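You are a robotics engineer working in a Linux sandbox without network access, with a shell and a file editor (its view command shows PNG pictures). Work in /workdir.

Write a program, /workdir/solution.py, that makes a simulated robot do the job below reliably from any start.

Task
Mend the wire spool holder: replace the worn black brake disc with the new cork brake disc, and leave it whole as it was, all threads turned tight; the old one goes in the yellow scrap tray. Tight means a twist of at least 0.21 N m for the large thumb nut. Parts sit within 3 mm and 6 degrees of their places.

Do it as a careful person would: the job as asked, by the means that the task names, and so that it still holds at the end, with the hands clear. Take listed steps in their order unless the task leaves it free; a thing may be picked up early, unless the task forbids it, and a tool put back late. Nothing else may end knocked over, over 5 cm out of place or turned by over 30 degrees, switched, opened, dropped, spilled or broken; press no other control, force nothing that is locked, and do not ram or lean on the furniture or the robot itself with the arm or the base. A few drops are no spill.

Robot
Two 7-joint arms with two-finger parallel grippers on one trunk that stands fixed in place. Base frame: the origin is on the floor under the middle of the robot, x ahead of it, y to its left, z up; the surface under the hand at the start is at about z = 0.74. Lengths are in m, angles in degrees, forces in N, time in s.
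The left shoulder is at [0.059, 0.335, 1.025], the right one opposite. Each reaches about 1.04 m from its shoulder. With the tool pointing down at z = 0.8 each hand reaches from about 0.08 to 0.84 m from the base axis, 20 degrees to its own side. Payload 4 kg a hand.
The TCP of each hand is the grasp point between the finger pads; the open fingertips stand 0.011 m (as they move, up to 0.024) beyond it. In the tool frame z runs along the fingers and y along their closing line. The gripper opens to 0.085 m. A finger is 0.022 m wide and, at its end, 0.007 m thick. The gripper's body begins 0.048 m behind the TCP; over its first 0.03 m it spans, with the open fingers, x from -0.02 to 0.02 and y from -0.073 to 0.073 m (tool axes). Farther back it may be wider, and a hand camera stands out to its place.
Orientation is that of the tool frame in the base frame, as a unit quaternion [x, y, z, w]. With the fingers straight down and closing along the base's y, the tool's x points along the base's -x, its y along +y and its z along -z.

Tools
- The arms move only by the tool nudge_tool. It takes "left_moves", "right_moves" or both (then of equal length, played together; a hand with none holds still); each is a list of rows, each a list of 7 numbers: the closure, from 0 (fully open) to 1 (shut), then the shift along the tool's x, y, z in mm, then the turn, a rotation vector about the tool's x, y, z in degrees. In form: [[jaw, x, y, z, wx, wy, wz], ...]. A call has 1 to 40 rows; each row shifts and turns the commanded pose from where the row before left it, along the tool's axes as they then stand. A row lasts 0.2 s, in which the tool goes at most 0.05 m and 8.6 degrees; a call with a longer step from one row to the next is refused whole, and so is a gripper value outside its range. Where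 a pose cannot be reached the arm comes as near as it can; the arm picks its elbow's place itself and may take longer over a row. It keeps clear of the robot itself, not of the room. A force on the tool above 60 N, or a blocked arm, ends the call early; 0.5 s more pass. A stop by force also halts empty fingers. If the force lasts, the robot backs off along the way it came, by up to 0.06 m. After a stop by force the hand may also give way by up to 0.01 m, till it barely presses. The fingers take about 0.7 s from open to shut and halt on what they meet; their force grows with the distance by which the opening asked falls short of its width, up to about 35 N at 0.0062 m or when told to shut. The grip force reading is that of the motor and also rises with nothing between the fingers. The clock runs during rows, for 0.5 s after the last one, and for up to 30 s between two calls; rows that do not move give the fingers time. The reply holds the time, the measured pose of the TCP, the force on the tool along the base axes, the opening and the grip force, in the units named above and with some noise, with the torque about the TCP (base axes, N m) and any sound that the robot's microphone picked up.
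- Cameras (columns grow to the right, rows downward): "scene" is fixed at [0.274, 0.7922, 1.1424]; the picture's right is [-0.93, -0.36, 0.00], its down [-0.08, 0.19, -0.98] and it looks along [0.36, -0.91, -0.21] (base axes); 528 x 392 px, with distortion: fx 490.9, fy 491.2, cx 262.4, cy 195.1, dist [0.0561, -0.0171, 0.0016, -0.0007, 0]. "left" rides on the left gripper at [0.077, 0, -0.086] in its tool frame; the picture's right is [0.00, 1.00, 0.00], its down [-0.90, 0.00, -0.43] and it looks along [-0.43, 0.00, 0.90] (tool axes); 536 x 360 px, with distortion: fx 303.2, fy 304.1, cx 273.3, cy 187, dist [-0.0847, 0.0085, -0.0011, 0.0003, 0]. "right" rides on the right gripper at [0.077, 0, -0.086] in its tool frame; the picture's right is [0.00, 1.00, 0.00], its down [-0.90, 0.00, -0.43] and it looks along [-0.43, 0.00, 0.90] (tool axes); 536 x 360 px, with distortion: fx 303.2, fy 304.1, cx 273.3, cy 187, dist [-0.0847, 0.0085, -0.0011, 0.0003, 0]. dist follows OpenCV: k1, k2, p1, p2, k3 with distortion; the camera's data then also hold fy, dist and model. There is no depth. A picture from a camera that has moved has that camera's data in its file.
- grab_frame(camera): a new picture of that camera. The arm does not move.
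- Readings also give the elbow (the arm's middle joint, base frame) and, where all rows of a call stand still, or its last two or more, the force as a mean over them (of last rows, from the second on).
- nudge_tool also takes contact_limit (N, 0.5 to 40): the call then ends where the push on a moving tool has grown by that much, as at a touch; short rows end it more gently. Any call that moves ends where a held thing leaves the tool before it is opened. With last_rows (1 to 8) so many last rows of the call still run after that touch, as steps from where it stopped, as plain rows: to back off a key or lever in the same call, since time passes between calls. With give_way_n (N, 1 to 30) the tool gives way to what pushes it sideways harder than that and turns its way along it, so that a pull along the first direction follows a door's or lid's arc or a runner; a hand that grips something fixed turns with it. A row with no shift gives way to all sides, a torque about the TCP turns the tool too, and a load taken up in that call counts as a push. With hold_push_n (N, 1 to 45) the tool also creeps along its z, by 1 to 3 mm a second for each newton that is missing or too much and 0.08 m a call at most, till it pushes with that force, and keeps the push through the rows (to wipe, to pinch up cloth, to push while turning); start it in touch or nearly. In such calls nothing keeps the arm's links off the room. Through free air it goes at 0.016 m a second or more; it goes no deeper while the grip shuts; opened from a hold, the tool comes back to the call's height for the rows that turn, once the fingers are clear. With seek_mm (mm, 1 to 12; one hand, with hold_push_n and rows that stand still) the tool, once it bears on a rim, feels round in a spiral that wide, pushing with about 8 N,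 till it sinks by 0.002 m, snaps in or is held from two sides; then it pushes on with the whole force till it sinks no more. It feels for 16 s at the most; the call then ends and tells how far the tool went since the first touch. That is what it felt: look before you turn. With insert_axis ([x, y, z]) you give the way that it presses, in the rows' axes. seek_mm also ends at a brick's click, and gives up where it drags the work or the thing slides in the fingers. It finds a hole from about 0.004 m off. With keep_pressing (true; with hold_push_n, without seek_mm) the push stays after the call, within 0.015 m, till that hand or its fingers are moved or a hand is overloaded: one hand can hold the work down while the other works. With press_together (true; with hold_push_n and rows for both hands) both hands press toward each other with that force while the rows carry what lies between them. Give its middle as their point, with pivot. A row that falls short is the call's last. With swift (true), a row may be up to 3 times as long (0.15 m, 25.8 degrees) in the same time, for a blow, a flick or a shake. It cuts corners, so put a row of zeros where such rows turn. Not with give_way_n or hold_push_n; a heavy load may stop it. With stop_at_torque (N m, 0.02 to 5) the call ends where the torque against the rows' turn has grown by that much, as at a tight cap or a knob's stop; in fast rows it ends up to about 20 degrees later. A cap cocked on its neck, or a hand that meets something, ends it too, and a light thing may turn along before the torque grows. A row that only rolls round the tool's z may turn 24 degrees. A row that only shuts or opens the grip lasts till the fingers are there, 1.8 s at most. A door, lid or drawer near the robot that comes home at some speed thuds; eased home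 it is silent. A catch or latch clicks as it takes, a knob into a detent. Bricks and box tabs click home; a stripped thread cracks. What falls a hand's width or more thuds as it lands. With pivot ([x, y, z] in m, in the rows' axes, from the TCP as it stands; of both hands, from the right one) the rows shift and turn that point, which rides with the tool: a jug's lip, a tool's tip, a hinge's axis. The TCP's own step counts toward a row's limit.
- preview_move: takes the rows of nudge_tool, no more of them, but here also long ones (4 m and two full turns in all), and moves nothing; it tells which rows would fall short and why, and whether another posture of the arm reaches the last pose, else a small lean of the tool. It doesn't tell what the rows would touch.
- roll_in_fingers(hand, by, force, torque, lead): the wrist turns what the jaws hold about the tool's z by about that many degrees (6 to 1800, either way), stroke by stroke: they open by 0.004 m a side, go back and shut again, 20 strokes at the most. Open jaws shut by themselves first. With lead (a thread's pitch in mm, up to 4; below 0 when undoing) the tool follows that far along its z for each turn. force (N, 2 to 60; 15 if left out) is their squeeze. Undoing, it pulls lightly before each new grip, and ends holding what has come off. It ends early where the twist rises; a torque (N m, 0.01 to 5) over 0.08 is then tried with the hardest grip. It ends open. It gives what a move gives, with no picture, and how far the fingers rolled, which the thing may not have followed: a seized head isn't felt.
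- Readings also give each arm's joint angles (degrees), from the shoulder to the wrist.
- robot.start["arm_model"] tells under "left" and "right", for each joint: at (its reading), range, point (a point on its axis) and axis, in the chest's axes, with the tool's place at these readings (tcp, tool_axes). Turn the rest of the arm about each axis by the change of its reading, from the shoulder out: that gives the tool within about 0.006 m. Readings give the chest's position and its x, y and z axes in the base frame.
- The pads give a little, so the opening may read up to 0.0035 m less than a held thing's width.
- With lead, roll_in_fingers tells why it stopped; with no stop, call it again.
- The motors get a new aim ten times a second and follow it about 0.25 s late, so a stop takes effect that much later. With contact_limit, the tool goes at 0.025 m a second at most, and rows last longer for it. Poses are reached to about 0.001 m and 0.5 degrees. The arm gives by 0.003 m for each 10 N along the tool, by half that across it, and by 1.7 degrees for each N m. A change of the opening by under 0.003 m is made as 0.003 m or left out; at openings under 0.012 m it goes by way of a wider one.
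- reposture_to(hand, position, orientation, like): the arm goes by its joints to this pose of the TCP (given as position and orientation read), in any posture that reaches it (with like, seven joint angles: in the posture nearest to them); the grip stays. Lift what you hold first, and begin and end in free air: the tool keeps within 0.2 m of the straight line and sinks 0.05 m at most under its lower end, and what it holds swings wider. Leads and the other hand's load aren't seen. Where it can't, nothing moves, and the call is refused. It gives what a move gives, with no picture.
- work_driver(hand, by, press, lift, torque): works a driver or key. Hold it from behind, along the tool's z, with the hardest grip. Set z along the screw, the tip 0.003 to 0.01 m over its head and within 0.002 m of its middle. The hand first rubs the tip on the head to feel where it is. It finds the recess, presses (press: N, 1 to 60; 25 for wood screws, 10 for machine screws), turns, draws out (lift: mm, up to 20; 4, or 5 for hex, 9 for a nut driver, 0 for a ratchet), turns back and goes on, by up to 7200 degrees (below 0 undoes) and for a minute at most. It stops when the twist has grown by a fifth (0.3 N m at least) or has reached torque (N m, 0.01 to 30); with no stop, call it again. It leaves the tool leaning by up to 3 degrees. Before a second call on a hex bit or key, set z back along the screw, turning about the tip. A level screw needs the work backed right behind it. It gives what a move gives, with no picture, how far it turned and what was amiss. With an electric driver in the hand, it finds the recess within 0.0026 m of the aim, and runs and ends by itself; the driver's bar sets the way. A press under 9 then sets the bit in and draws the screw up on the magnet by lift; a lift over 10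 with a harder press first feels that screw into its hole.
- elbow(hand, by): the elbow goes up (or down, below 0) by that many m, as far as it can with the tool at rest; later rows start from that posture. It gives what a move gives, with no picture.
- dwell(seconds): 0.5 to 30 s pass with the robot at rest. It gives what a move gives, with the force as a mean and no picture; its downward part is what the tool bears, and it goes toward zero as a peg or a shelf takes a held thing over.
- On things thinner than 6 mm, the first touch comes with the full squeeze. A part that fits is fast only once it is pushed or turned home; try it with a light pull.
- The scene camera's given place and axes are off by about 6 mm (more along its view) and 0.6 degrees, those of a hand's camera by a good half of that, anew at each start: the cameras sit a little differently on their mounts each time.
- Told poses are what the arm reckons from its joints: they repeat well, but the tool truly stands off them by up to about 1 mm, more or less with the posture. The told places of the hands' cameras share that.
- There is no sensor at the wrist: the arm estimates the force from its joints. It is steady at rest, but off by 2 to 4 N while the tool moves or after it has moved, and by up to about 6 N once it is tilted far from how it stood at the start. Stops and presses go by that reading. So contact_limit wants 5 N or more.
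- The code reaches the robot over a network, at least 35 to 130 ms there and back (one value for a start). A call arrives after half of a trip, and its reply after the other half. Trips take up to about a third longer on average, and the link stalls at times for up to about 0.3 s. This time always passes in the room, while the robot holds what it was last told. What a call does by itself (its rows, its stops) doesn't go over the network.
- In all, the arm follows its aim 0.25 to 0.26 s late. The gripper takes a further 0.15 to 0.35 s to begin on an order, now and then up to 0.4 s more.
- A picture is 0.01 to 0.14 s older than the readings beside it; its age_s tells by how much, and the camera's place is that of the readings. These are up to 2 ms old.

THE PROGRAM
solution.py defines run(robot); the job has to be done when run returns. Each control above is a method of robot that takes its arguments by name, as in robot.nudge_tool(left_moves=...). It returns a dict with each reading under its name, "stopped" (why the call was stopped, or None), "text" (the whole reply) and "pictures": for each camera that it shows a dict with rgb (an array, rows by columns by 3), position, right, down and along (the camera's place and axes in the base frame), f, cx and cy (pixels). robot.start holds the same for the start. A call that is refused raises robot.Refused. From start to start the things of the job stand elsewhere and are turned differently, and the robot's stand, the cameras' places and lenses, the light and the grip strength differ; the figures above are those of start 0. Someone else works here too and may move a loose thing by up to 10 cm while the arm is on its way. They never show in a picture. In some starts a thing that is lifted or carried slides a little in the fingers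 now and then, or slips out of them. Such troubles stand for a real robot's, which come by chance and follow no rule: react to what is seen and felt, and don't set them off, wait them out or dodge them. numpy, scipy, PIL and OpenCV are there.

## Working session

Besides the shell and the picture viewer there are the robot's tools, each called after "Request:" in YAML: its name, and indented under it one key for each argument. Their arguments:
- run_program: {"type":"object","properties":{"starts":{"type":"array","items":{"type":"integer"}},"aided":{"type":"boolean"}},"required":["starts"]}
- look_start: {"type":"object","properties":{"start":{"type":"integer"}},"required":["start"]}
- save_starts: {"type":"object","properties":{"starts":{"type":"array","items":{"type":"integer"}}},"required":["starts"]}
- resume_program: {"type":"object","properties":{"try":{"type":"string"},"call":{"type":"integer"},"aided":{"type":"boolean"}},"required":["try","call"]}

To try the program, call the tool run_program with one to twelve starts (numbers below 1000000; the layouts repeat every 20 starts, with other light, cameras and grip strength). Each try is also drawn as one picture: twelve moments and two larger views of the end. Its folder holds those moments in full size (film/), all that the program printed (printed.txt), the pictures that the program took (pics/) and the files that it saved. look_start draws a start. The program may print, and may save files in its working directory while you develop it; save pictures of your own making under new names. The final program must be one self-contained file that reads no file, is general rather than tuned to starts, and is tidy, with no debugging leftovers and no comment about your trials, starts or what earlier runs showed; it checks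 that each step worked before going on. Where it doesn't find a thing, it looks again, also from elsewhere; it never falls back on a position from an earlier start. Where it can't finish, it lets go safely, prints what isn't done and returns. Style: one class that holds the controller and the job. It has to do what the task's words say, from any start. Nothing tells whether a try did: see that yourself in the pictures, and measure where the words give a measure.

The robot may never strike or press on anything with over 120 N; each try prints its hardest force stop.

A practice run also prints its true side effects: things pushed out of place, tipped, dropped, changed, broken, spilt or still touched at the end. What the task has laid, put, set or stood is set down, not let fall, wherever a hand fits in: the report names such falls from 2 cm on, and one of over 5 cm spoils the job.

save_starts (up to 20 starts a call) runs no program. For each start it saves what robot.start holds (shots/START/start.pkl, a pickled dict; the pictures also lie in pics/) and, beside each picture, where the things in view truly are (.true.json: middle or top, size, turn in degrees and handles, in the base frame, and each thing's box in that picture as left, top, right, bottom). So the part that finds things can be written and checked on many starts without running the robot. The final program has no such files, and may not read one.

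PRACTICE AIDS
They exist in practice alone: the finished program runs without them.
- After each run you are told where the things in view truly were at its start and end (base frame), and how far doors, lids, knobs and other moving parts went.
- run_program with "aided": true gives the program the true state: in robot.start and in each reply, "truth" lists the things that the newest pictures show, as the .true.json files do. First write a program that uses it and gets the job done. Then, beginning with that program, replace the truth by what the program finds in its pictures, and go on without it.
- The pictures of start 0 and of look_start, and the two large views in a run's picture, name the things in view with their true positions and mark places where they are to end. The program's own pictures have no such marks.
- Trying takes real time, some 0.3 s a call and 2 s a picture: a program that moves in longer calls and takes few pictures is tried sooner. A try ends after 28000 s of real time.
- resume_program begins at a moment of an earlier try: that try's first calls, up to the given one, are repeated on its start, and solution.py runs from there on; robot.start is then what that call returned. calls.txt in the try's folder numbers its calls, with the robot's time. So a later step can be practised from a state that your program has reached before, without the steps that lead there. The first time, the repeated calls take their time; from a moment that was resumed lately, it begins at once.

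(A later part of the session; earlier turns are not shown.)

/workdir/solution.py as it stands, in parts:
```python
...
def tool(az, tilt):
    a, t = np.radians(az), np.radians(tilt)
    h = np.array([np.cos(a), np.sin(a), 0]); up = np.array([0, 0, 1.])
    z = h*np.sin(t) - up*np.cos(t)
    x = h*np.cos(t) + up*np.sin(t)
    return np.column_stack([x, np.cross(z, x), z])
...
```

View /workdir/v/m0.png

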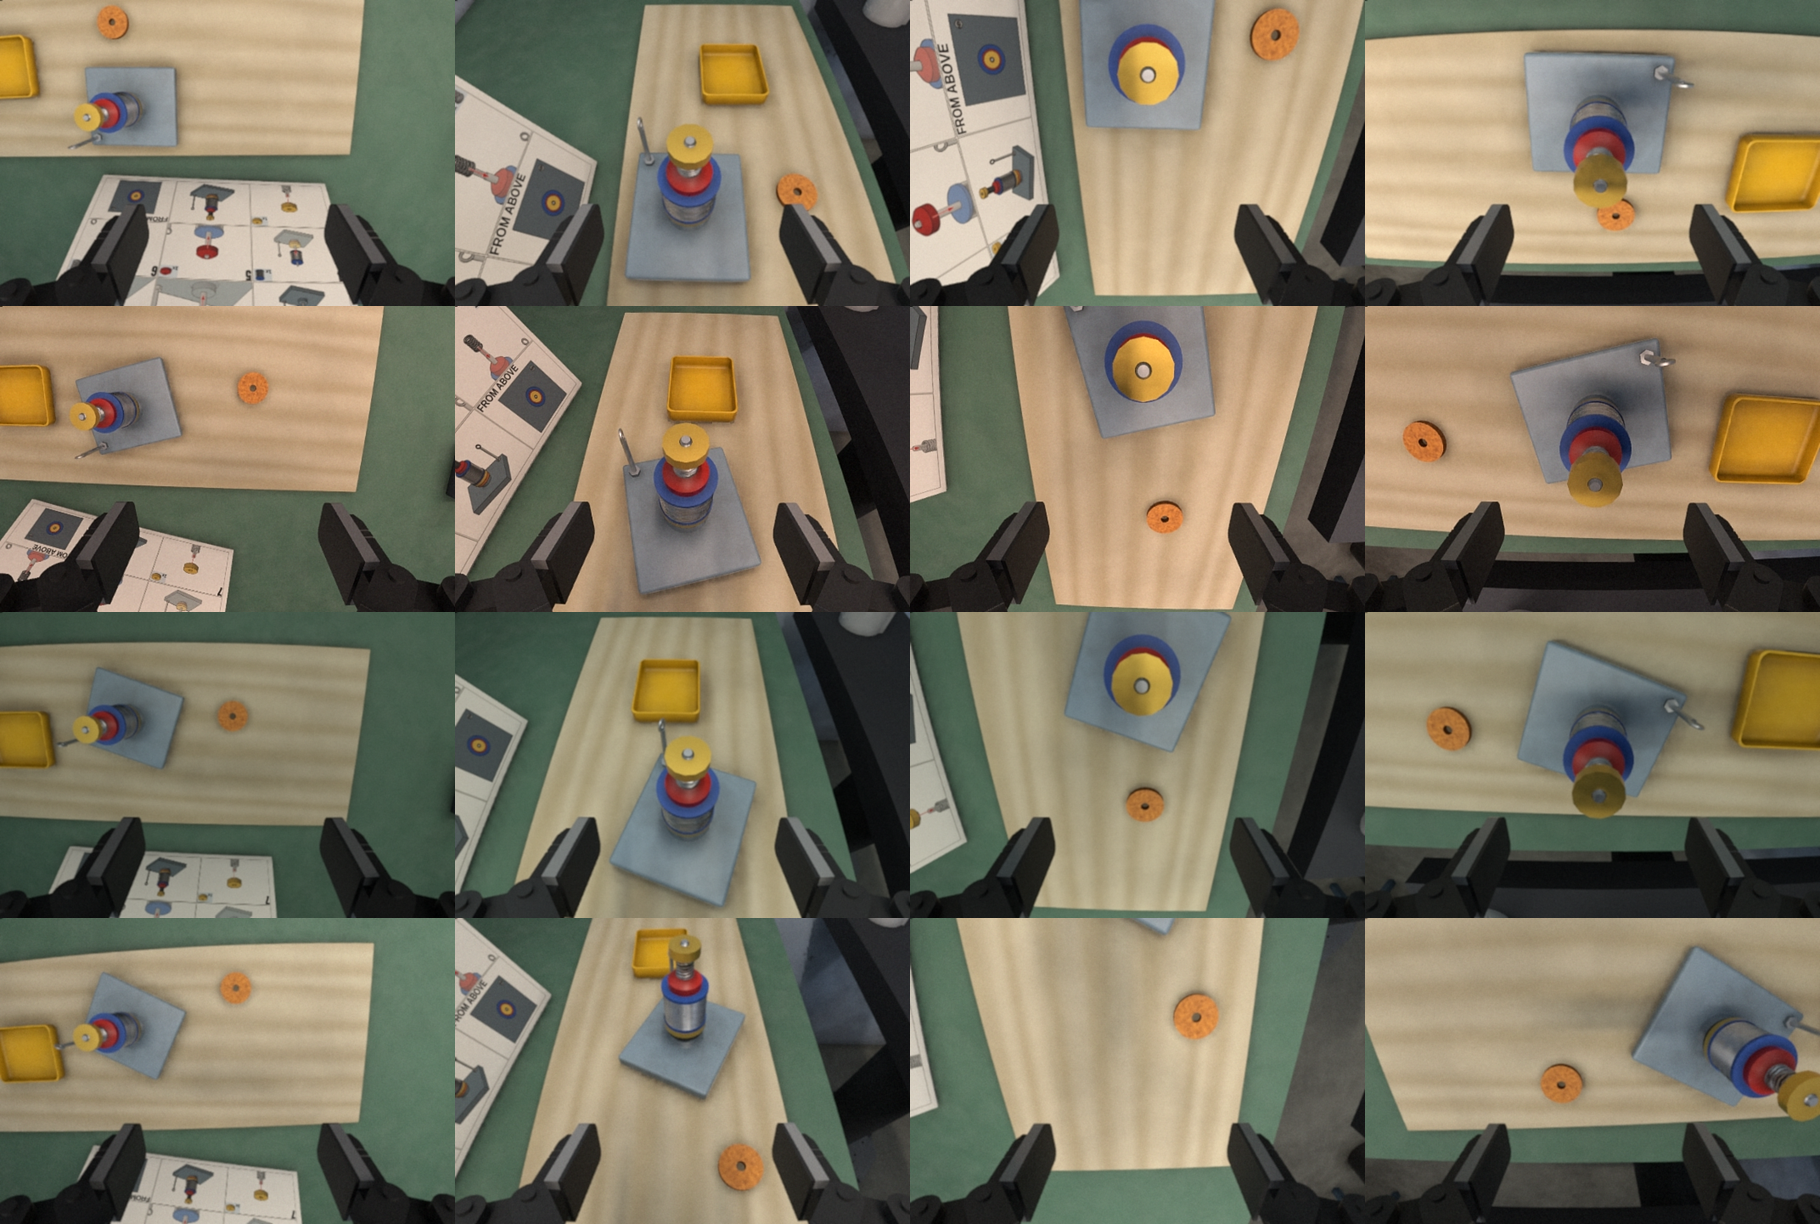

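```bash
mkdir -p /workdir/src; cd /workdir; cat > src/00_head.py <<'EOF'
"""Replace the worn brake disc of a wire spool holder.

The left arm undoes the thumb nut, lays the parts of the stack out on the board, puts the worn disc
in the scrap tray, builds the stack up again on the cork disc and tightens the nut. All places come
from the left hand's camera, by fitting the known shapes to the edges in its pictures.

Lengths are in m and angles in degrees. The tool's orientation is a heading (where the camera's side
of the hand faces, about the base's z) and a tilt (how far the fingers lean that way from straight down).
"""
from types import SimpleNamespace

import cv2
import numpy as np
from scipy.ndimage import map_coordinates
from scipy.optimize import least_squares
from scipy.spatial.transform import Rotation

UP = np.array([0.0, 0.0, 1.0])
FLAT = np.array([1.0, 1.0, 0.0])

BENCH_Z = 0.740
BOARD_Z = BENCH_Z + 0.012
BOARD_HALF = np.array([0.42, 0.16])
TRAY_HALF = np.array([0.06, 0.05])
TRAY_FLOOR_Z = BOARD_Z + 0.004
TRAY_RIM_Z = BOARD_Z + 0.024
FOOT_HALF = np.array([0.075, 0.065])
FOOT_Z = BOARD_Z + 0.020
POST_AT = np.array([0.060, 0.050])
POST_Z = BOARD_Z + 0.125
TIP_Z = BOARD_Z + 0.158
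PITCH = 0.00125

# Round parts. outline: (radius, height) from the underside up; seat: the underside's height on the
# spindle; width: where the fingers hold it; lift: from the underside to the fingers' lowest point.
PARTS = {
    "nut": SimpleNamespace(
        outline=[(0.0095, 0), (0.0095, 0.004), (0.016, 0.004), (0.016, 0.014)],
        hole=0.004, seat=BOARD_Z + 0.141, width=0.032, lift=0.002),
    "spring": SimpleNamespace(
        outline=[(0.010, 0), (0.010, 0.022)],
        hole=0.008, seat=BOARD_Z + 0.119, width=0.020, lift=0.002),
    "collar": SimpleNamespace(
        outline=[(0.019, 0), (0.019, 0.008), (0.010, 0.014)],
        hole=0.0056, seat=BOARD_Z + 0.105, width=0.038, lift=0.001),
    "spool": SimpleNamespace(
        outline=[(0.027, 0), (0.027, 0.004), (0.025, 0.004), (0.025, 0.048), (0.027, 0.048), (0.027, 0.052)],
        hole=0.0056, seat=BOARD_Z + 0.053, width=0.054, lift=0.010),
    "plate": SimpleNamespace(
        outline=[(0.027, 0), (0.027, 0.009)],
        hole=0.0056, seat=BOARD_Z + 0.044, width=0.054, lift=0.001),
    "worn disc": SimpleNamespace(
        outline=[(0.025, 0), (0.025, 0.008)],
        hole=0.0056, seat=BOARD_Z + 0.036, width=0.050, lift=0.001),
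    "cork disc": SimpleNamespace(
        outline=[(0.025, 0), (0.025, 0.008)],
        hole=0.0056, seat=BOARD_Z + 0.036, width=0.050, lift=0.001),
}

FULL_OPENING = 0.0855
PAD_HALF = 0.011
PLAY = 0.016            # how much wider than a part the fingers open round it
SLANT = 55.0            # the tilt at which the spindle passes in front of the hand and its camera
HOME_HEADING = -90.0
STROKE = (-170.0, 110.0)
STILL = [0.0] * 6


class SpoolHolderRepair:
    """The controller of the arms and the job. A step that cannot be done raises RuntimeError."""

    def __init__(self, robot):
        self.robot = robot
        self.reading = dict(robot.start)
        self.aim = self.pose()
        self.heading, self.tilt = -180.0, 0.0
        self.jaw = 0.0
        self.holder = self.board = self.tray = None
        self.stack = ["worn disc", "plate", "spool", "collar", "spring", "nut"]
        self.loose = {}
        self.held = None

EOF
cat > src/10_arm.py <<'EOF'
    # ---------------------------------------------------------------- the arm

    @staticmethod
    def level(heading):
        return np.array([np.cos(np.radians(heading)), np.sin(np.radians(heading)), 0.0])

    def axes(self, heading, tilt):
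        ahead, lean = self.level(heading), np.radians(tilt)
        x = ahead * np.cos(lean) + UP * np.sin(lean)
        z = ahead * np.sin(lean) - UP * np.cos(lean)
        return np.column_stack([x, np.cross(z, x), z])

    @staticmethod
    def tip(opening):
        """How far the fingertips stand beyond the TCP."""
        return np.interp(opening, [0.018, 0.03, 0.04, 0.05, 0.06, 0.07, 0.085],
                         [0.0241, 0.0234, 0.0224, 0.0211, 0.019, 0.0163, 0.0111])

    def call(self, control, **arguments):
        reply = getattr(self.robot, control)(**arguments)
        self.reading.update(reply)
        return reply

    def pose(self, hand="left"):
        return (np.array(self.reading[hand + "_position"], float),
                Rotation.from_quat(self.reading[hand + "_orientation"]).as_matrix())

    @property
    def opening(self):
        return self.reading["left_gripper_width"]

    @staticmethod
    def rows_between(start, end, jaw, step=0.04, turn=8.0):
        shift = end[0] - start[0]
        spin = Rotation.from_matrix(start[1].T @ end[1]).as_rotvec()
        count = int(max(1, np.ceil(np.linalg.norm(shift) / step), np.ceil(np.degrees(np.linalg.norm(spin)) / turn)))
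        rows = []
        for i in range(count):
            now = start[1] @ Rotation.from_rotvec(spin * i / count).as_matrix()
            rows.append([float(v) for v in (jaw, *(now.T @ shift * 1000 / count), *np.degrees(spin / count))])
        return rows

    def play(self, rows, hand="left", **options):
        """Plays rows of any number; returns why they were stopped, or None."""
        for first in range(0, len(rows), 40):
            stopped = self.call("nudge_tool", **{hand + "_moves": rows[first:first + 40]}, **options)["stopped"]
            if stopped:
                return stopped
        return None

    def move(self, position, heading=None, tilt=None, step=0.04, **options):
        """Moves in a straight line; returns whether the tool got there."""
        heading = self.heading if heading is None else heading
        tilt = self.tilt if tilt is None else tilt
        start, position = self.aim[0], np.array(position, float)
        count = int(max(1, np.ceil(np.linalg.norm(position - start) / step),
                        np.ceil(np.hypot(heading - self.heading, tilt - self.tilt) / 7.5)))
        rows, last = [], self.aim
        for share in np.arange(1, count + 1) / count:
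            now = (start + share * (position - start),
                   self.axes(self.heading + share * (heading - self.heading), self.tilt + share * (tilt - self.tilt)))
            rows += self.rows_between(last, now, self.jaw, 0.045)
            last = now
        stopped = self.play(rows, **options)
        self.aim, self.heading, self.tilt = last, heading, tilt
        if stopped or np.linalg.norm(self.pose()[0] - position) > 0.006:
            self.aim_here()
            return False
        return True

    def aim_here(self):
        """Takes the measured pose for the commanded one, as the robot does after a stop."""
        self.aim = position, axes = self.pose()
        side = np.cross(UP, axes[:, 1])
        heading = np.degrees(np.arctan2(side[1], side[0]))
        self.heading = (heading + 210.0) % 360.0 - 210.0
        self.tilt = np.degrees(np.arctan2(axes[:, 2] @ self.level(heading), -axes[2, 2]))

    def settle(self, lever=np.zeros(3), tolerance=0.0005):
        """Corrects what the arm is short of its aim, judged at a point given in the tool's frame."""
        goal = self.aim[0] + self.aim[1] @ lever
        for _ in range(3):
            position, axes = self.pose()
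            short = goal - position - axes @ lever
            askew = np.degrees(Rotation.from_matrix(axes.T @ self.aim[1]).magnitude())
            if np.linalg.norm(short) < tolerance and askew < 0.7:
                return
            end = self.aim if askew >= 0.7 else (position + short, axes)
            if self.play(self.rows_between((position, axes), end, self.jaw) + [[self.jaw] + STILL]):
                self.aim_here()
                return

    def feel(self, shift, limit=6.0):
        """Moves slowly by a shift; returns whether something stopped the tool."""
        start, axes = self.aim
        if self.move(start + shift, step=0.004, contact_limit=limit):
            return False
        way = shift / np.linalg.norm(shift)
        if np.degrees(Rotation.from_matrix(axes.T @ self.aim[1]).magnitude()) < 1.5:
            self.aim = start + way * ((self.aim[0] - start) @ way), axes
        return True

    def open_to(self, opening):
        self.jaw = float(np.clip(1.0 - opening / FULL_OPENING, 0.0, 1.0))
        self.play([[self.jaw] + STILL])

    def roll(self, heading, rise=0.0, **options):
        """Turns the upright tool quickly about its own axis; returns whether it went all the way."""
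        count = int(np.ceil(abs(heading - self.heading) / 23.0))
        row = [self.jaw, 0.0, 0.0, float(-1000 * rise / count), 0.0, 0.0, float((self.heading - heading) / count)]
        stopped = self.play([row] * count + [[self.jaw] + STILL], **options)
        turned = self.aim[1] @ Rotation.from_euler("z", self.heading - heading, degrees=True).as_matrix()
        self.aim, self.heading = (self.aim[0] + rise * UP, turned), heading
        if stopped or np.degrees(Rotation.from_matrix(self.pose()[1].T @ turned).magnitude()) > 4.0:
            self.aim_here()
            return False
        return True

EOF
cat > src/30_plan.py <<'EOF'
    # ---------------------------------------------------------------- room and reach

    @staticmethod
    def height(name):
        return PARTS[name].outline[-1][1]

    @staticmethod
    def radius(name):
        return max(r for r, _ in PARTS[name].outline)

    def standing(self, name, place, floor):
        """The pose of a part that stands upright at a place: its middle and its axis."""
        return SimpleNamespace(at=place * FLAT + (floor + self.height(name) / 2) * UP, axis=UP)

    def seated(self, name):
        return self.standing(name, self.holder.at, PARTS[name].seat)

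    def depth(self, name, axis):
        """How far a part reaches below its middle."""
        lean = np.hypot(axis[0], axis[1])
        return max(r * lean - (h - self.height(name) / 2) * axis[2] for r, h in PARTS[name].outline)

    def local(self, frame, points):
        ahead = self.level(frame.yaw)
        return (points - frame.at) @ np.column_stack([ahead, np.cross(UP, ahead)])

    def world(self, frame, spots, z=0.0):
        ahead = self.level(frame.yaw)
        return frame.at * FLAT + np.asarray(spots) @ np.array([ahead, np.cross(UP, ahead)]) + z * UP

    def hand_points(self, opening):
        """Points over the fingers, the gripper, its camera and the wrist, in the tool's frame."""
        def block(xs, ys, zs):
            return np.stack(np.meshgrid(xs, ys, zs), -1).reshape(-1, 3)

        tip, half = self.tip(opening), opening / 2
        knuckle = max(half + 0.03, 0.06)
        round_ = np.radians(np.arange(0, 360, 20))
        finger = np.vstack([
            block([-PAD_HALF, 0, PAD_HALF], [half, half + 0.008], tip - np.linspace(0, 0.036, 4)),
            block([-0.018, 0, 0.018], half + np.array([0.0, 0.012, 0.024]), tip - np.array([0.042, 0.055]))])
        return np.vstack([
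            finger, finger * [1, -1, 1],
            block([-0.02, 0, 0.02], np.linspace(-knuckle, knuckle, 11), np.linspace(-0.048, -0.096, 5)),
            block([-0.055, -0.04], np.linspace(-0.022, 0.022, 4), np.linspace(-0.085, -0.12, 4)),
            block([0.07, 0.085, 0.1], np.linspace(-0.022, 0.022, 4), [-0.085, -0.11]),
            block([0.06, 0.09], np.linspace(-0.045, 0.045, 7), [-0.15, -0.19]),
            *[np.column_stack([r * np.cos(round_), r * np.sin(round_), np.full(len(round_), z)])
              for r, z in zip(np.linspace(0.039, 0.052, 14), np.linspace(-0.1, -0.36, 14))]])

    def part_points(self, name, pose):
        first, second = self.across(pose.axis)
        turns = np.radians(np.arange(0, 360, 30))[:, None]
        ring = np.cos(turns) * first + np.sin(turns) * second
        return np.vstack([pose.at + (h - self.height(name) / 2) * pose.axis + r * ring for r, h in PARTS[name].outline])

    @staticmethod
    def across(axis):
        first = np.cross(axis, [1.0, 0.0, 0.0] if abs(axis[0]) < 0.7 else [0.0, 1.0, 0.0])
        first /= np.linalg.norm(first)
        return first, np.cross(axis, first)

    def room(self, points, skip=()):
        """The least distance from the points to the things on the bench, each taken as solid from its top down."""
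        def beside_box(frame, half):
            out = np.abs(self.local(frame, points)) - half
            return np.where(out.max(1) > 0, np.linalg.norm(np.maximum(out, 0), axis=1), out.max(1))

        def beside_post(place, radius):
            return np.linalg.norm((points - place)[:, :2], axis=1) - radius

        things = [(beside_box(self.holder, FOOT_HALF), FOOT_Z),
                  (beside_post(self.world(self.holder, POST_AT), 0.009), POST_Z)]
        if "stack" not in skip:
            things += [(beside_post(self.holder.at, 0.018), PARTS["cork disc"].seat),
                       (beside_post(self.holder.at, 0.005), TIP_Z)]
            things += [(beside_post(self.holder.at, self.radius(name)), PARTS[name].seat + self.height(name))
                       for name in self.stack]
        if self.tray:
            things.append((np.abs(beside_box(self.tray, TRAY_HALF - 0.0015)) - 0.0015, TRAY_RIM_Z))
        for name, pose in self.loose.items():
            if name not in skip:
                shape = self.part_points(name, pose)
                things.append((beside_post(pose.at, np.linalg.norm((shape - pose.at)[:, :2], axis=1).max()),
                               shape[:, 2].max()))
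        least = min(np.hypot(np.maximum(beside, 0), np.maximum(points[:, 2] - top, 0)).min() for beside, top in things)
        # The leaflet stands behind the board and leans away from it.
        behind = self.local(self.board, points)[:, 1] - BOARD_HALF[1]
        return min(least, (0.025 + 0.33 * (points[:, 2] - BENCH_Z) - behind).min())

    def strain(self, position, axes):
        """How near a pose is to the limits of the arm: 0 at ease, 1 or more out of reach."""
        model = self.robot.start["arm_model"]["left"]
        shoulder, elbow, wrist = np.array(model["point"])[[1, 3, 5]]
        upper, fore = np.linalg.norm(elbow - shoulder), np.linalg.norm(wrist - elbow)
        way = (position - np.linalg.norm(model["tcp"] - wrist) * axes[:, 2]
               - shoulder - np.array(self.reading["chest position"]))
        span = np.linalg.norm(way)
        far, near = (span - 0.58) / (upper + fore - 0.008 - 0.58), (0.38 - span) / 0.09
        if max(far, near) >= 1:
            return max(far, near)
        way /= span
        along = (span ** 2 + fore ** 2 - upper ** 2) / (2 * span)
        above = UP - way[2] * way
        forearm = (along * way - np.sqrt(fore ** 2 - along ** 2) * above / np.linalg.norm(above)) / fore
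        return max(0.0, far, near, (np.degrees(np.arccos(forearm @ axes[:, 2])) - 95.0) / 20.0)

    def grasp_at(self, name, pose, heading, tilt):
        """Where the TCP stands to hold a part: the pads' lowest corner, or their ends, just over its underside."""
        part, axes = PARTS[name], self.axes(heading, tilt)
        lowest = pose.at + (part.lift - self.depth(name, pose.axis)) * UP
        if abs(tilt) > 20:
            lowest = lowest + np.sign(tilt) * (0.002 * self.level(heading) + PAD_HALF * axes[:, 0])
        return lowest - self.tip(part.width) * axes[:, 2]

    def grasp_cost(self, name, pose, heading, tilt, skip=()):
        position, axes = self.grasp_at(name, pose, heading, tilt), self.axes(heading, tilt)
        strain = max(self.strain(position, axes), self.strain(position + 0.06 * UP, axes))
        if strain >= 1:
            return np.inf
        room = self.room(position + self.hand_points(PARTS[name].width + PLAY) @ axes.T, (name, *skip))
        if room < 0.0025:
            return np.inf
        return strain ** 2 + abs(heading - HOME_HEADING) / 120 + 3 * max(0.0, 1 - room / 0.012) ** 2

    def best_heading(self, name, pose, tilt, skip=()):
        """The heading at which the hand best fits round a part, or None."""
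        cost, heading = min((self.grasp_cost(name, pose, heading, tilt, skip), heading)
                            for heading in np.arange(-160.0, 91.0, 10.0))
        return heading if np.isfinite(cost) else None

    def free_spot(self, name, tilt):
        """A pose on the board, near the holder and in no other thing's way, and the heading for it."""
        choices = []
        for spot in np.stack(np.meshgrid(np.arange(-0.37, 0.371, 0.02), np.arange(-0.105, 0.106, 0.03)), -1).reshape(-1, 2):
            pose = self.standing(name, self.world(self.board, spot), BOARD_Z)
            room = self.room(self.part_points(name, pose), (name,))
            if room > 0.02 and self.outside_tray(pose.at):
                choices.append((4 * np.linalg.norm((pose.at - self.holder.at)[:2]) + 40 * max(0.0, 0.05 - room), pose))
        best = (np.inf, None, None)
        for base, pose in sorted(choices, key=lambda choice: choice[0]):
            if base >= best[0]:
                break
            cost, heading = min((self.grasp_cost(name, pose, heading, tilt), heading)
                                for heading in HOME_HEADING + np.array([0.0, 30.0, -30.0, 60.0]))
            if base + cost < best[0] and self.leaves_way_to_cork(name, pose):
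                best = (base + cost, pose, heading)
        if best[1] is None:
            raise RuntimeError(f"no free place on the board for the {name}")
        return best[1:]

    def outside_tray(self, point):
        return self.tray is None or (np.abs(self.local(self.tray, point)) > TRAY_HALF).any()

    def leaves_way_to_cork(self, name, pose):
        if name == "cork disc" or "cork disc" not in self.loose:
            return True
        cork, others = self.loose["cork disc"], dict(self.loose)
        heading = self.best_heading("cork disc", cork, SLANT, (name,))
        if heading is None:
            return True
        before = self.grasp_cost("cork disc", cork, heading, SLANT, (name,))
        self.loose[name] = pose
        after = self.grasp_cost("cork disc", cork, heading, SLANT)
        self.loose = others
        return after < before + 0.2

    def travel(self, position, heading, tilt):
        """Goes up, across and down to a pose, as low as the things in between allow; returns whether it got there."""
        start = self.aim[0]
        body = self.hand_points(max(self.opening, FULL_OPENING * (1 - self.jaw)))
        if self.held:
            body = np.vstack([body, self.part_points(self.held.name, self.held)])
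        count = int(max(2, np.linalg.norm((position - start)[:2]) / 0.015,
                        np.hypot(heading - self.heading, tilt - self.tilt) / 5))
        sweep = np.vstack([
            (start + share * (position - start)) * FLAT + body @ self.axes(
                self.heading + share * (heading - self.heading), self.tilt + share * (tilt - self.tilt)).T
            for share in np.linspace(0, 1, count + 1)])
        z = max(min(start[2], position[2]), BOARD_Z + 0.02 - sweep[:, 2].min())
        while z < TIP_Z + 0.1 and self.room(sweep[sweep[:, 2] + z < TIP_Z + 0.15] + z * UP) < 0.01:
            z += 0.01
        if z > start[2] + 0.002 and not self.move(start * FLAT + z * UP):
            return False
        if z > position[2] + 0.002 and not self.move(position * FLAT + z * UP, heading, tilt):
            return False
        return self.move(position, heading, tilt)

EOF
cat > dev/job1.py <<'EOF'
    def holds(self):
        return abs(self.opening - PARTS[self.held.name].width + 0.002) < 0.005

    def close_on(self, name, pose):
        self.open_to(0.0)
        position, axes = self.pose()
        self.held = SimpleNamespace(name=name, at=axes.T @ (pose.at - position), axis=axes.T @ pose.axis)
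        self.loose.pop(name, None)
        if not self.holds():
            raise RuntimeError('missed ' + name)

    def tool_for(self, pose, heading, tilt):
        return pose.at - self.axes(heading, tilt) @ self.held.at

    def let_go(self, pose):
        name, self.held = self.held.name, None
        self.open_to(PARTS[name].width + PLAY)
        return name

    def inhand(self, tag):
        self.snap(tag + '_' + self.held.name)
        t = self.true(self.held.name); p, R = self.pose()
        d = t.at - p - R @ self.held.at
        self.log('INHAND', tag, self.held.name, np.round(d*1000, 1), t.tilt, self.opening)
        if not self.holds():
            for i in range(3):
                self.call('dwell', seconds=1); self.snap('lost', 'scene'); self.snap('lost', 'left'); self.snap('lost', 'right'); self.log('LOST', self.truth[NAMES[self.held.name]])
            raise RuntimeError('lost ' + self.held.name)
        if np.linalg.norm(d) > 0.0025:
            print('slid', tag, self.held.name, np.round(d*1000, 1), t.tilt)
            self.held.at = R.T @ (t.at - p)

    def set_down(self, pose, heading, tilt):
        ok = self.travel(self.tool_for(pose, heading, tilt) + 0.015*UP, heading, tilt)
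        self.inhand('pre')
        self.feel(-0.025*UP)
        name = self.let_go(pose)
        self.loose[name] = pose
        self.move(self.aim[0] + 0.05*UP)
        self.snap('put_' + name); self.log('PUT', name, pose.at, self.truth[NAMES[name]])

    def pick(self, name, tilt):
        for i in range(6):
            pose = self.loose[name]
            heading = self.best_heading(name, pose, tilt)
            self.jaw = 1 - (PARTS[name].width + PLAY)/FULL_OPENING
            self.travel(self.grasp_at(name, pose, heading, tilt) + (0.04 + (self.height(name) if name == 'spool' else 0))*UP, heading, tilt)
            self.snap('hover_' + name); a = self.true(name)
            self.call('dwell', seconds=0.5)
            self.snap('hover2_' + name); t = self.true(name)
            self.loose[name] = t
            if np.linalg.norm(t.at - pose.at) < 0.005: break
            print('moved', name, self.reading['clock'], pose.at, a.at, t.at)
        self.move(self.grasp_at(name, t, heading, tilt)); self.settle()
        self.snap('open_' + name)
        self.close_on(name, t)
        self.inhand('closed')

    def mend(self):
        self.survey()
        c = self.holder.at
        self.jaw = 1 - 0.044/FULL_OPENING
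        self.travel(c + 0.95*UP, STROKE[0], 0.)
        self.snap('nut'); 
        self.move(self.grasp_at('nut', self.seated('nut'), STROKE[0], 0.)); self.settle()
        rise = PITCH*(STROKE[1]-STROKE[0])/360
        for i in range(14):
            self.open_to(0.)
            self.roll(STROKE[1], rise)
            if i >= 5:
                z = self.aim[0].copy()
                if not self.feel(0.004*UP): break
                self.move(z)
            self.open_to(0.044)
            self.roll(STROKE[0])
        print('strokes', i+1)
        self.stack.pop()
        self.move(self.aim[0] + 0.015*UP, step=0.01)
        self.snap('off'); t = self.true('nut'); p, R = self.pose()
        self.held = SimpleNamespace(name='nut', at=R.T @ (t.at - p), axis=R.T @ UP)
        self.roll(HOME_HEADING)
        self.inhand('up')
        self.set_down(*self.free_spot('nut', 0.), 0.)
        for name in self.stack[::-1]:
            pose = self.seated(name)
            heading = self.best_heading(name, pose, SLANT, ('stack',))
            self.jaw = 1 - (PARTS[name].width + PLAY)/FULL_OPENING
            g = self.grasp_at(name, pose, heading, SLANT)
            self.travel(g*FLAT + 0.95*UP, heading, SLANT)
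            self.snap('above_' + name)
            self.move(g, step=0.03); self.settle()
            self.close_on(name, pose); self.stack.pop()
            self.inhand('closed')
            self.move(self.aim[0] + (TIP_Z + 0.013 - PARTS[name].seat)*UP, step=0.02)
            self.inhand('up')
            if name == 'worn disc':
                pose = self.standing(name, self.tray.at, TRAY_FLOOR_Z)
                heading = self.best_heading(name, pose, SLANT)
                print('tray heading', heading)
                self.set_down(pose, heading, SLANT)
            else:
                self.set_down(*self.free_spot(name, SLANT), SLANT)
        for name in ('cork disc', 'plate', 'spool', 'collar', 'spring', 'nut'):
            tilt = 0. if name == 'nut' else SLANT
            self.pick(name, tilt)
            heading = self.best_heading(name, self.seated(name), tilt, ('stack',)) if tilt else HOME_HEADING
            over = self.standing(name, c, TIP_Z + 0.012)
            self.travel(self.tool_for(over, heading, tilt) - 0.06*self.level(heading), heading, tilt)
            self.inhand('stage')
            if name == 'nut':
                heading = STROKE[1]
                self.move(self.tool_for(over, HOME_HEADING, tilt)); self.roll(heading)
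            self.move(self.tool_for(over, heading, tilt))
            self.inhand('over')
            self.move(self.tool_for(over, heading, tilt) - 0.007*UP); self.settle(self.held.at)
            self.feel(-(TIP_Z + 0.005 - PARTS[name].seat + 0.006)*UP, 7.)
            p, R = self.pose()
            print(name, 'seat err', round(((p + R @ self.held.at)[2] - self.seated(name).at[2])*1000, 1))
            self.inhand('seat')
            if name == 'nut': break
            self.let_go(None); self.stack.append(name)
            self.move(self.aim[0]*FLAT + 0.95*UP)
            self.snap('on_' + name)
        for i in range(7):
            self.move(self.aim[0] - 0.0007*UP)
            self.roll(STROKE[0], -rise)
            z = self.aim[0] + 0.0007*UP
            self.move(z)
            if i < 2:
                self.log('PULL', self.feel(0.004*UP)); self.move(z)
            self.open_to(0.044)
            self.snap('screw'); self.log('NUT', self.truth[NAMES['nut']], self.reading['left_position'])
            self.roll(STROKE[1] if i < 6 else 0.)
            if i < 6: self.open_to(0.)
        self.held = None
        for i in range(2):
            rep = self.call('roll_in_fingers', hand='left', by=720, lead=1.25, force=15, torque=0.35)
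            self.snap('tight'); print(rep['stopped'], rep.get('fingers rolled'), rep['left_wrist_torque'], self.truth[NAMES['nut']]['centre'], self.truth[NAMES['nut']]['yaw'], self.holder.yaw)
            self.log(rep['text'])
            if rep['stopped']: break
        self.aim_here()
        self.move(self.aim[0] + 0.04*UP)

    def survey(self):
        self.play(self.rows_between(self.pose('right'), (np.array([0.32, -0.32, 1.2]), self.axes(150., 0.)), 0.), 'right')
        self.call('reposture_to', hand='left', position=[0.5, 0.2, 1.1], orientation=list(Rotation.from_matrix(self.axes(-180., 0.)).as_quat()), like=[0, 25, -25, 65, 10, 90, 150])
        self.aim_here()
        self.snap('o0')
        T = self.truth
        f = lambda n: SimpleNamespace(at=np.array(T[n].get('centre', T[n].get('top')))*FLAT, yaw=T[n]['yaw'])
        self.holder = f('spool holder foot')
        c = self.holder.at
        self.move([c[0] - 0.06, c[1] + 0.2, 1.05], -150., -10.); self.snap('o1')
        self.move([c[0] - 0.06, c[1] - 0.05, 1.05], -180., -15.); self.snap('o2')
        self.snap('o3', 'scene')
        self.tray = f('scrap tray'); self.board = f('spool holder board') if 'spool holder board' in T else SimpleNamespace(at=self.tray.at + [0, 0.19, 0], yaw=self.tray.yaw)
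        self.loose['cork disc'] = self.true('cork disc')
        self.move(c + [0, 0.07, 0.96], -90., 55.); self.snap('c1')
        self.move(c + [0, 0.0, 0.95], -90., 0.); self.snap('c2')
        self.roll(10.); self.snap('c3')
        self.roll(STROKE[0]); self.snap('c4')

    # dev
    truth = {}
    count = 0
    def log(self, *a):
        with open('log.txt', 'a') as f: print(self.reading['clock'], *a, file=f)
    def true(self, name):
        t = self.truth[NAMES[name]]
        return SimpleNamespace(at=np.array(t['centre']), axis=UP, tilt=t['tilt'])
    def snap(self, tag, cam='left'):
        import pickle
        P = self.call('grab_frame', camera=cam)['pictures'][cam]
        self.count += 1
        pickle.dump({'pic': P, 'cam': cam, 'rep': {k: v for k, v in self.reading.items() if k not in ('pictures', 'arm_model', 'text')}, 'truth': dict(self.truth), 'stack': list(self.stack), 'held': self.held}, open('p%03d_%s.pkl' % (self.count, tag.replace(' disc', '')), 'wb'))
    _call = call
    def call(self, control, **kw):
        rep = self._call(control, **kw)
        for t in list(self.robot.start.get('truth') or [])*(not self.truth) + list(rep.get('truth') or []): self.truth[t['name']] = t
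        if control != 'grab_frame':
            self.log(control, len(kw.get('left_moves', [])), rep['left_position'], 'F', rep['left_force'], 'T', rep['left_wrist_torque'], 'w', rep['left_gripper_width'], np.round(rep['left_joint angles']).astype(int), (rep['stopped'] or '')[:150], *[(k, rep[k]) for k in rep if k not in self.robot.start and k not in ('left_mean force', 'truth') and 'allow' not in k])
        return rep

NAMES = {'nut': 'large thumb nut', 'spring': 'brake spring', 'collar': 'red clamp collar', 'spool': 'small blue spool', 'plate': 'brass carrier plate', 'worn disc': 'worn black brake disc', 'cork disc': 'cork brake disc'}
np.set_printoptions(suppress=True, precision=4, linewidth=200)
def run(robot):
    job = SpoolHolderRepair(robot)
    try: job.mend()
    except RuntimeError as e: print('FAIL', e)
EOF
cat src/00_head.py src/10_arm.py src/30_plan.py dev/job1.py > solution.py; python3 -c "import solution"; 
cat > dev/plan_test.py <<'EOF'
import sys, pickle, json, time, numpy as np
sys.path.insert(0,'/workdir')
from solution import *
for s in range(20):
    T={}
    for ss in (s, s+20):
      for c in ['scene','left','right']:
        try:
            for t in json.load(open(f'shots/{ss}/pics/000_{c}.true.json'))['things']: T[t['name']]=t
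        except FileNotFoundError: pass
    j=SpoolHolderRepair(SimpleNamespace(start=pickle.load(open(f'shots/{s}/start.pkl','rb'))))
    f = lambda n: SimpleNamespace(at=np.array(T[n].get('centre', T[n].get('top')))*FLAT, yaw=T[n]['yaw'])
    j.holder=f('spool holder foot'); j.tray=f('scrap tray'); j.board = f('spool holder board') if 'spool holder board' in T else SimpleNamespace(at=j.tray.at + [0, 0.19, 0], yaw=j.tray.yaw)
    j.loose['cork disc']=SimpleNamespace(at=np.array(T['cork brake disc']['centre']),axis=UP)
    t0=time.time(); o=[]
    for n in ('nut','spring','collar','spool','plate'):
        j.stack.pop()
        p,h=j.free_spot(n,0 if n=='nut' else SLANT); j.loose[n]=p; o.append(f'{n} {np.round((p.at-j.holder.at)[:2]*100)} {h:.0f}')
    j.stack.pop()
    print(s,*o,'hold',j.best_heading('worn disc',j.seated('worn disc'),SLANT,('stack',)),'tray',j.best_heading('worn disc',j.standing('worn disc',j.tray.at,TRAY_FLOOR_Z),SLANT),'cork',j.best_heading('cork disc',j.loose['cork disc'],SLANT),'str %.2f'%j.strain(j.holder.at+.95*UP,j.axes(0,0)),'%.1fs'%(time.time()-t0))
EOF
python3 dev/plan_test.py
```

```text
0 nut [-6. 14.] -90 spring [12.  2.] -90 collar [ 3. 16.] -90 spool [-3. 24.] -90 plate [12. 20.] -90 hold -90.0 tray None cork -80.0 str 0.01 1.1s
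1 nut [ 9. 12.] -90 spring [11. -6.] -90 collar [-9. 12.] -90 spool [ 6. 22.] -90 plate [ 4. 32.] -90 hold -90.0 tray None cork -90.0 str 0.00 1.0s
2 nut [ 8. 12.] -90 spring [14. -1.] -90 collar [ 4. 20.] -90 spool [15. -9.] -90 plate [-2. 28.] -90 hold -90.0 tray None cork -90.0 str 0.14 1.3s
3 nut [-10. -10.] -90 spring [10.  8.] -90 collar [ 1. 16.] -90 spool [10. 20.] -90 plate [-5. 24.] -90 hold -90.0 tray None cork -90.0 str 0.16 1.0s
4 nut [-13.  -5.] -90 spring [-7. 13.] -90 collar [-13.  19.] -90 spool [-10.  29.] -90 plate [ 8. 13.] -90 hold -90.0 tray None cork -90.0 str 0.53 1.3s
5 nut [-13.  -3.] -90 spring [-5. 14.] -90 collar [10. 15.] -90 spool [-11.  21.] -90 plate [11. 25.] -90 hold -90.0 tray None cork -90.0 str 0.00 1.1s
6 nut [ -9. -11.] -90 spring [ 7. 12.] -90 collar [12. -8.] -90 spool [ 7. 22.] -90 plate [-5. 25.] -90 hold -90.0 tray None cork -80.0 str 0.27 1.5s
7 nut [-14.  -5.] -90 spring [-9. 13.] -90 collar [-16. -13.] -90 spool [ 0. 16.] -60 plate [-18.  15.] -90 hold -80.0 tray None cork -90.0 str 0.59 1.2s
8 nut [-3. 14.] -90 spring [ 6. 15.] -90 collar [-7. 22.] -90 spool [15.  9.] -60 plate [12. 21.] -60 hold -90.0 tray None cork None str 0.83 1.3s
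9 nut [13. -0.] -90 spring [ 1. 14.] -90 collar [ 13. -10.] -90 spool [13. 12.] -90 plate [ 7. 22.] -90 hold -90.0 tray None cork -90.0 str 0.00 1.0s
10 nut [-10.  10.] -90 spring [ 2. 16.] -90 collar [11. 10.] -60 spool [-10. -10.] -90 plate [11. 20.] -60 hold -90.0 tray None cork -90.0 str 0.25 1.2s
11 nut [-8. 13.] -90 spring [ 1. 17.] -90 collar [14.  3.] -60 spool [-8. 23.] -90 plate [ 4. 25.] -90 hold -90.0 tray None cork -70.0 str 0.76 1.1s
12 nut [ 8. 12.] -90 spring [-7. 14.] -90 collar [14. -4.] -90 spool [-7. 24.] -90 plate [14. 20.] -60 hold -90.0 tray None cork -90.0 str 0.00 1.2s
13 nut [-3. 14.] -90 spring [-11.  -7.] -90 collar [-12.  11.] -90 spool [ 9. 16.] -60 plate [-12.  21.] -90 hold -90.0 tray None cork -80.0 str 0.71 1.1s
14 nut [-1. 14.] -90 spring [-4. 22.] -90 collar [ -4. -16.] -60 spool [ 11. -20.] -90 plate [ 8. 20.] -60 hold -90.0 tray None cork -70.0 str 0.14 1.8s
15 nut [-3. 15.] -90 spring [ 6. 14.] -60 collar [-6. 23.] -90 spool [15. 16.] -60 plate [ 6. 24.] -60 hold -90.0 tray None cork -40.0 str 0.68 1.4s
16 nut [ 0. 15.] -90 spring [-9. 13.] -90 collar [-6. 21.] -90 spool [ 3. 25.] -90 plate [-18.   7.] -120 hold -90.0 tray None cork -90.0 str 0.00 1.2s
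17 nut [-13.  -8.] -90 spring [-9. 12.] -90 collar [ 6. 16.] -90 spool [10. 26.] -90 plate [-11.  26.] -90 hold -90.0 tray None cork -90.0 str 0.00 1.2s
18 nut [ 2. 14.] -90 spring [13. -0.] -90 collar [13.  8.] -90 spool [11. 18.] -90 plate [-7. 13.] -90 hold -90.0 tray None cork -90.0 str 0.03 1.1s
19 nut [14. -2.] -90 spring [ 11. -10.] -90 collar [ 8. 13.] -90 spool [14. 20.] -90 plate [-3. 27.] -90 hold -90.0 tray None cork -90.0 str 0.00 1.0s
```

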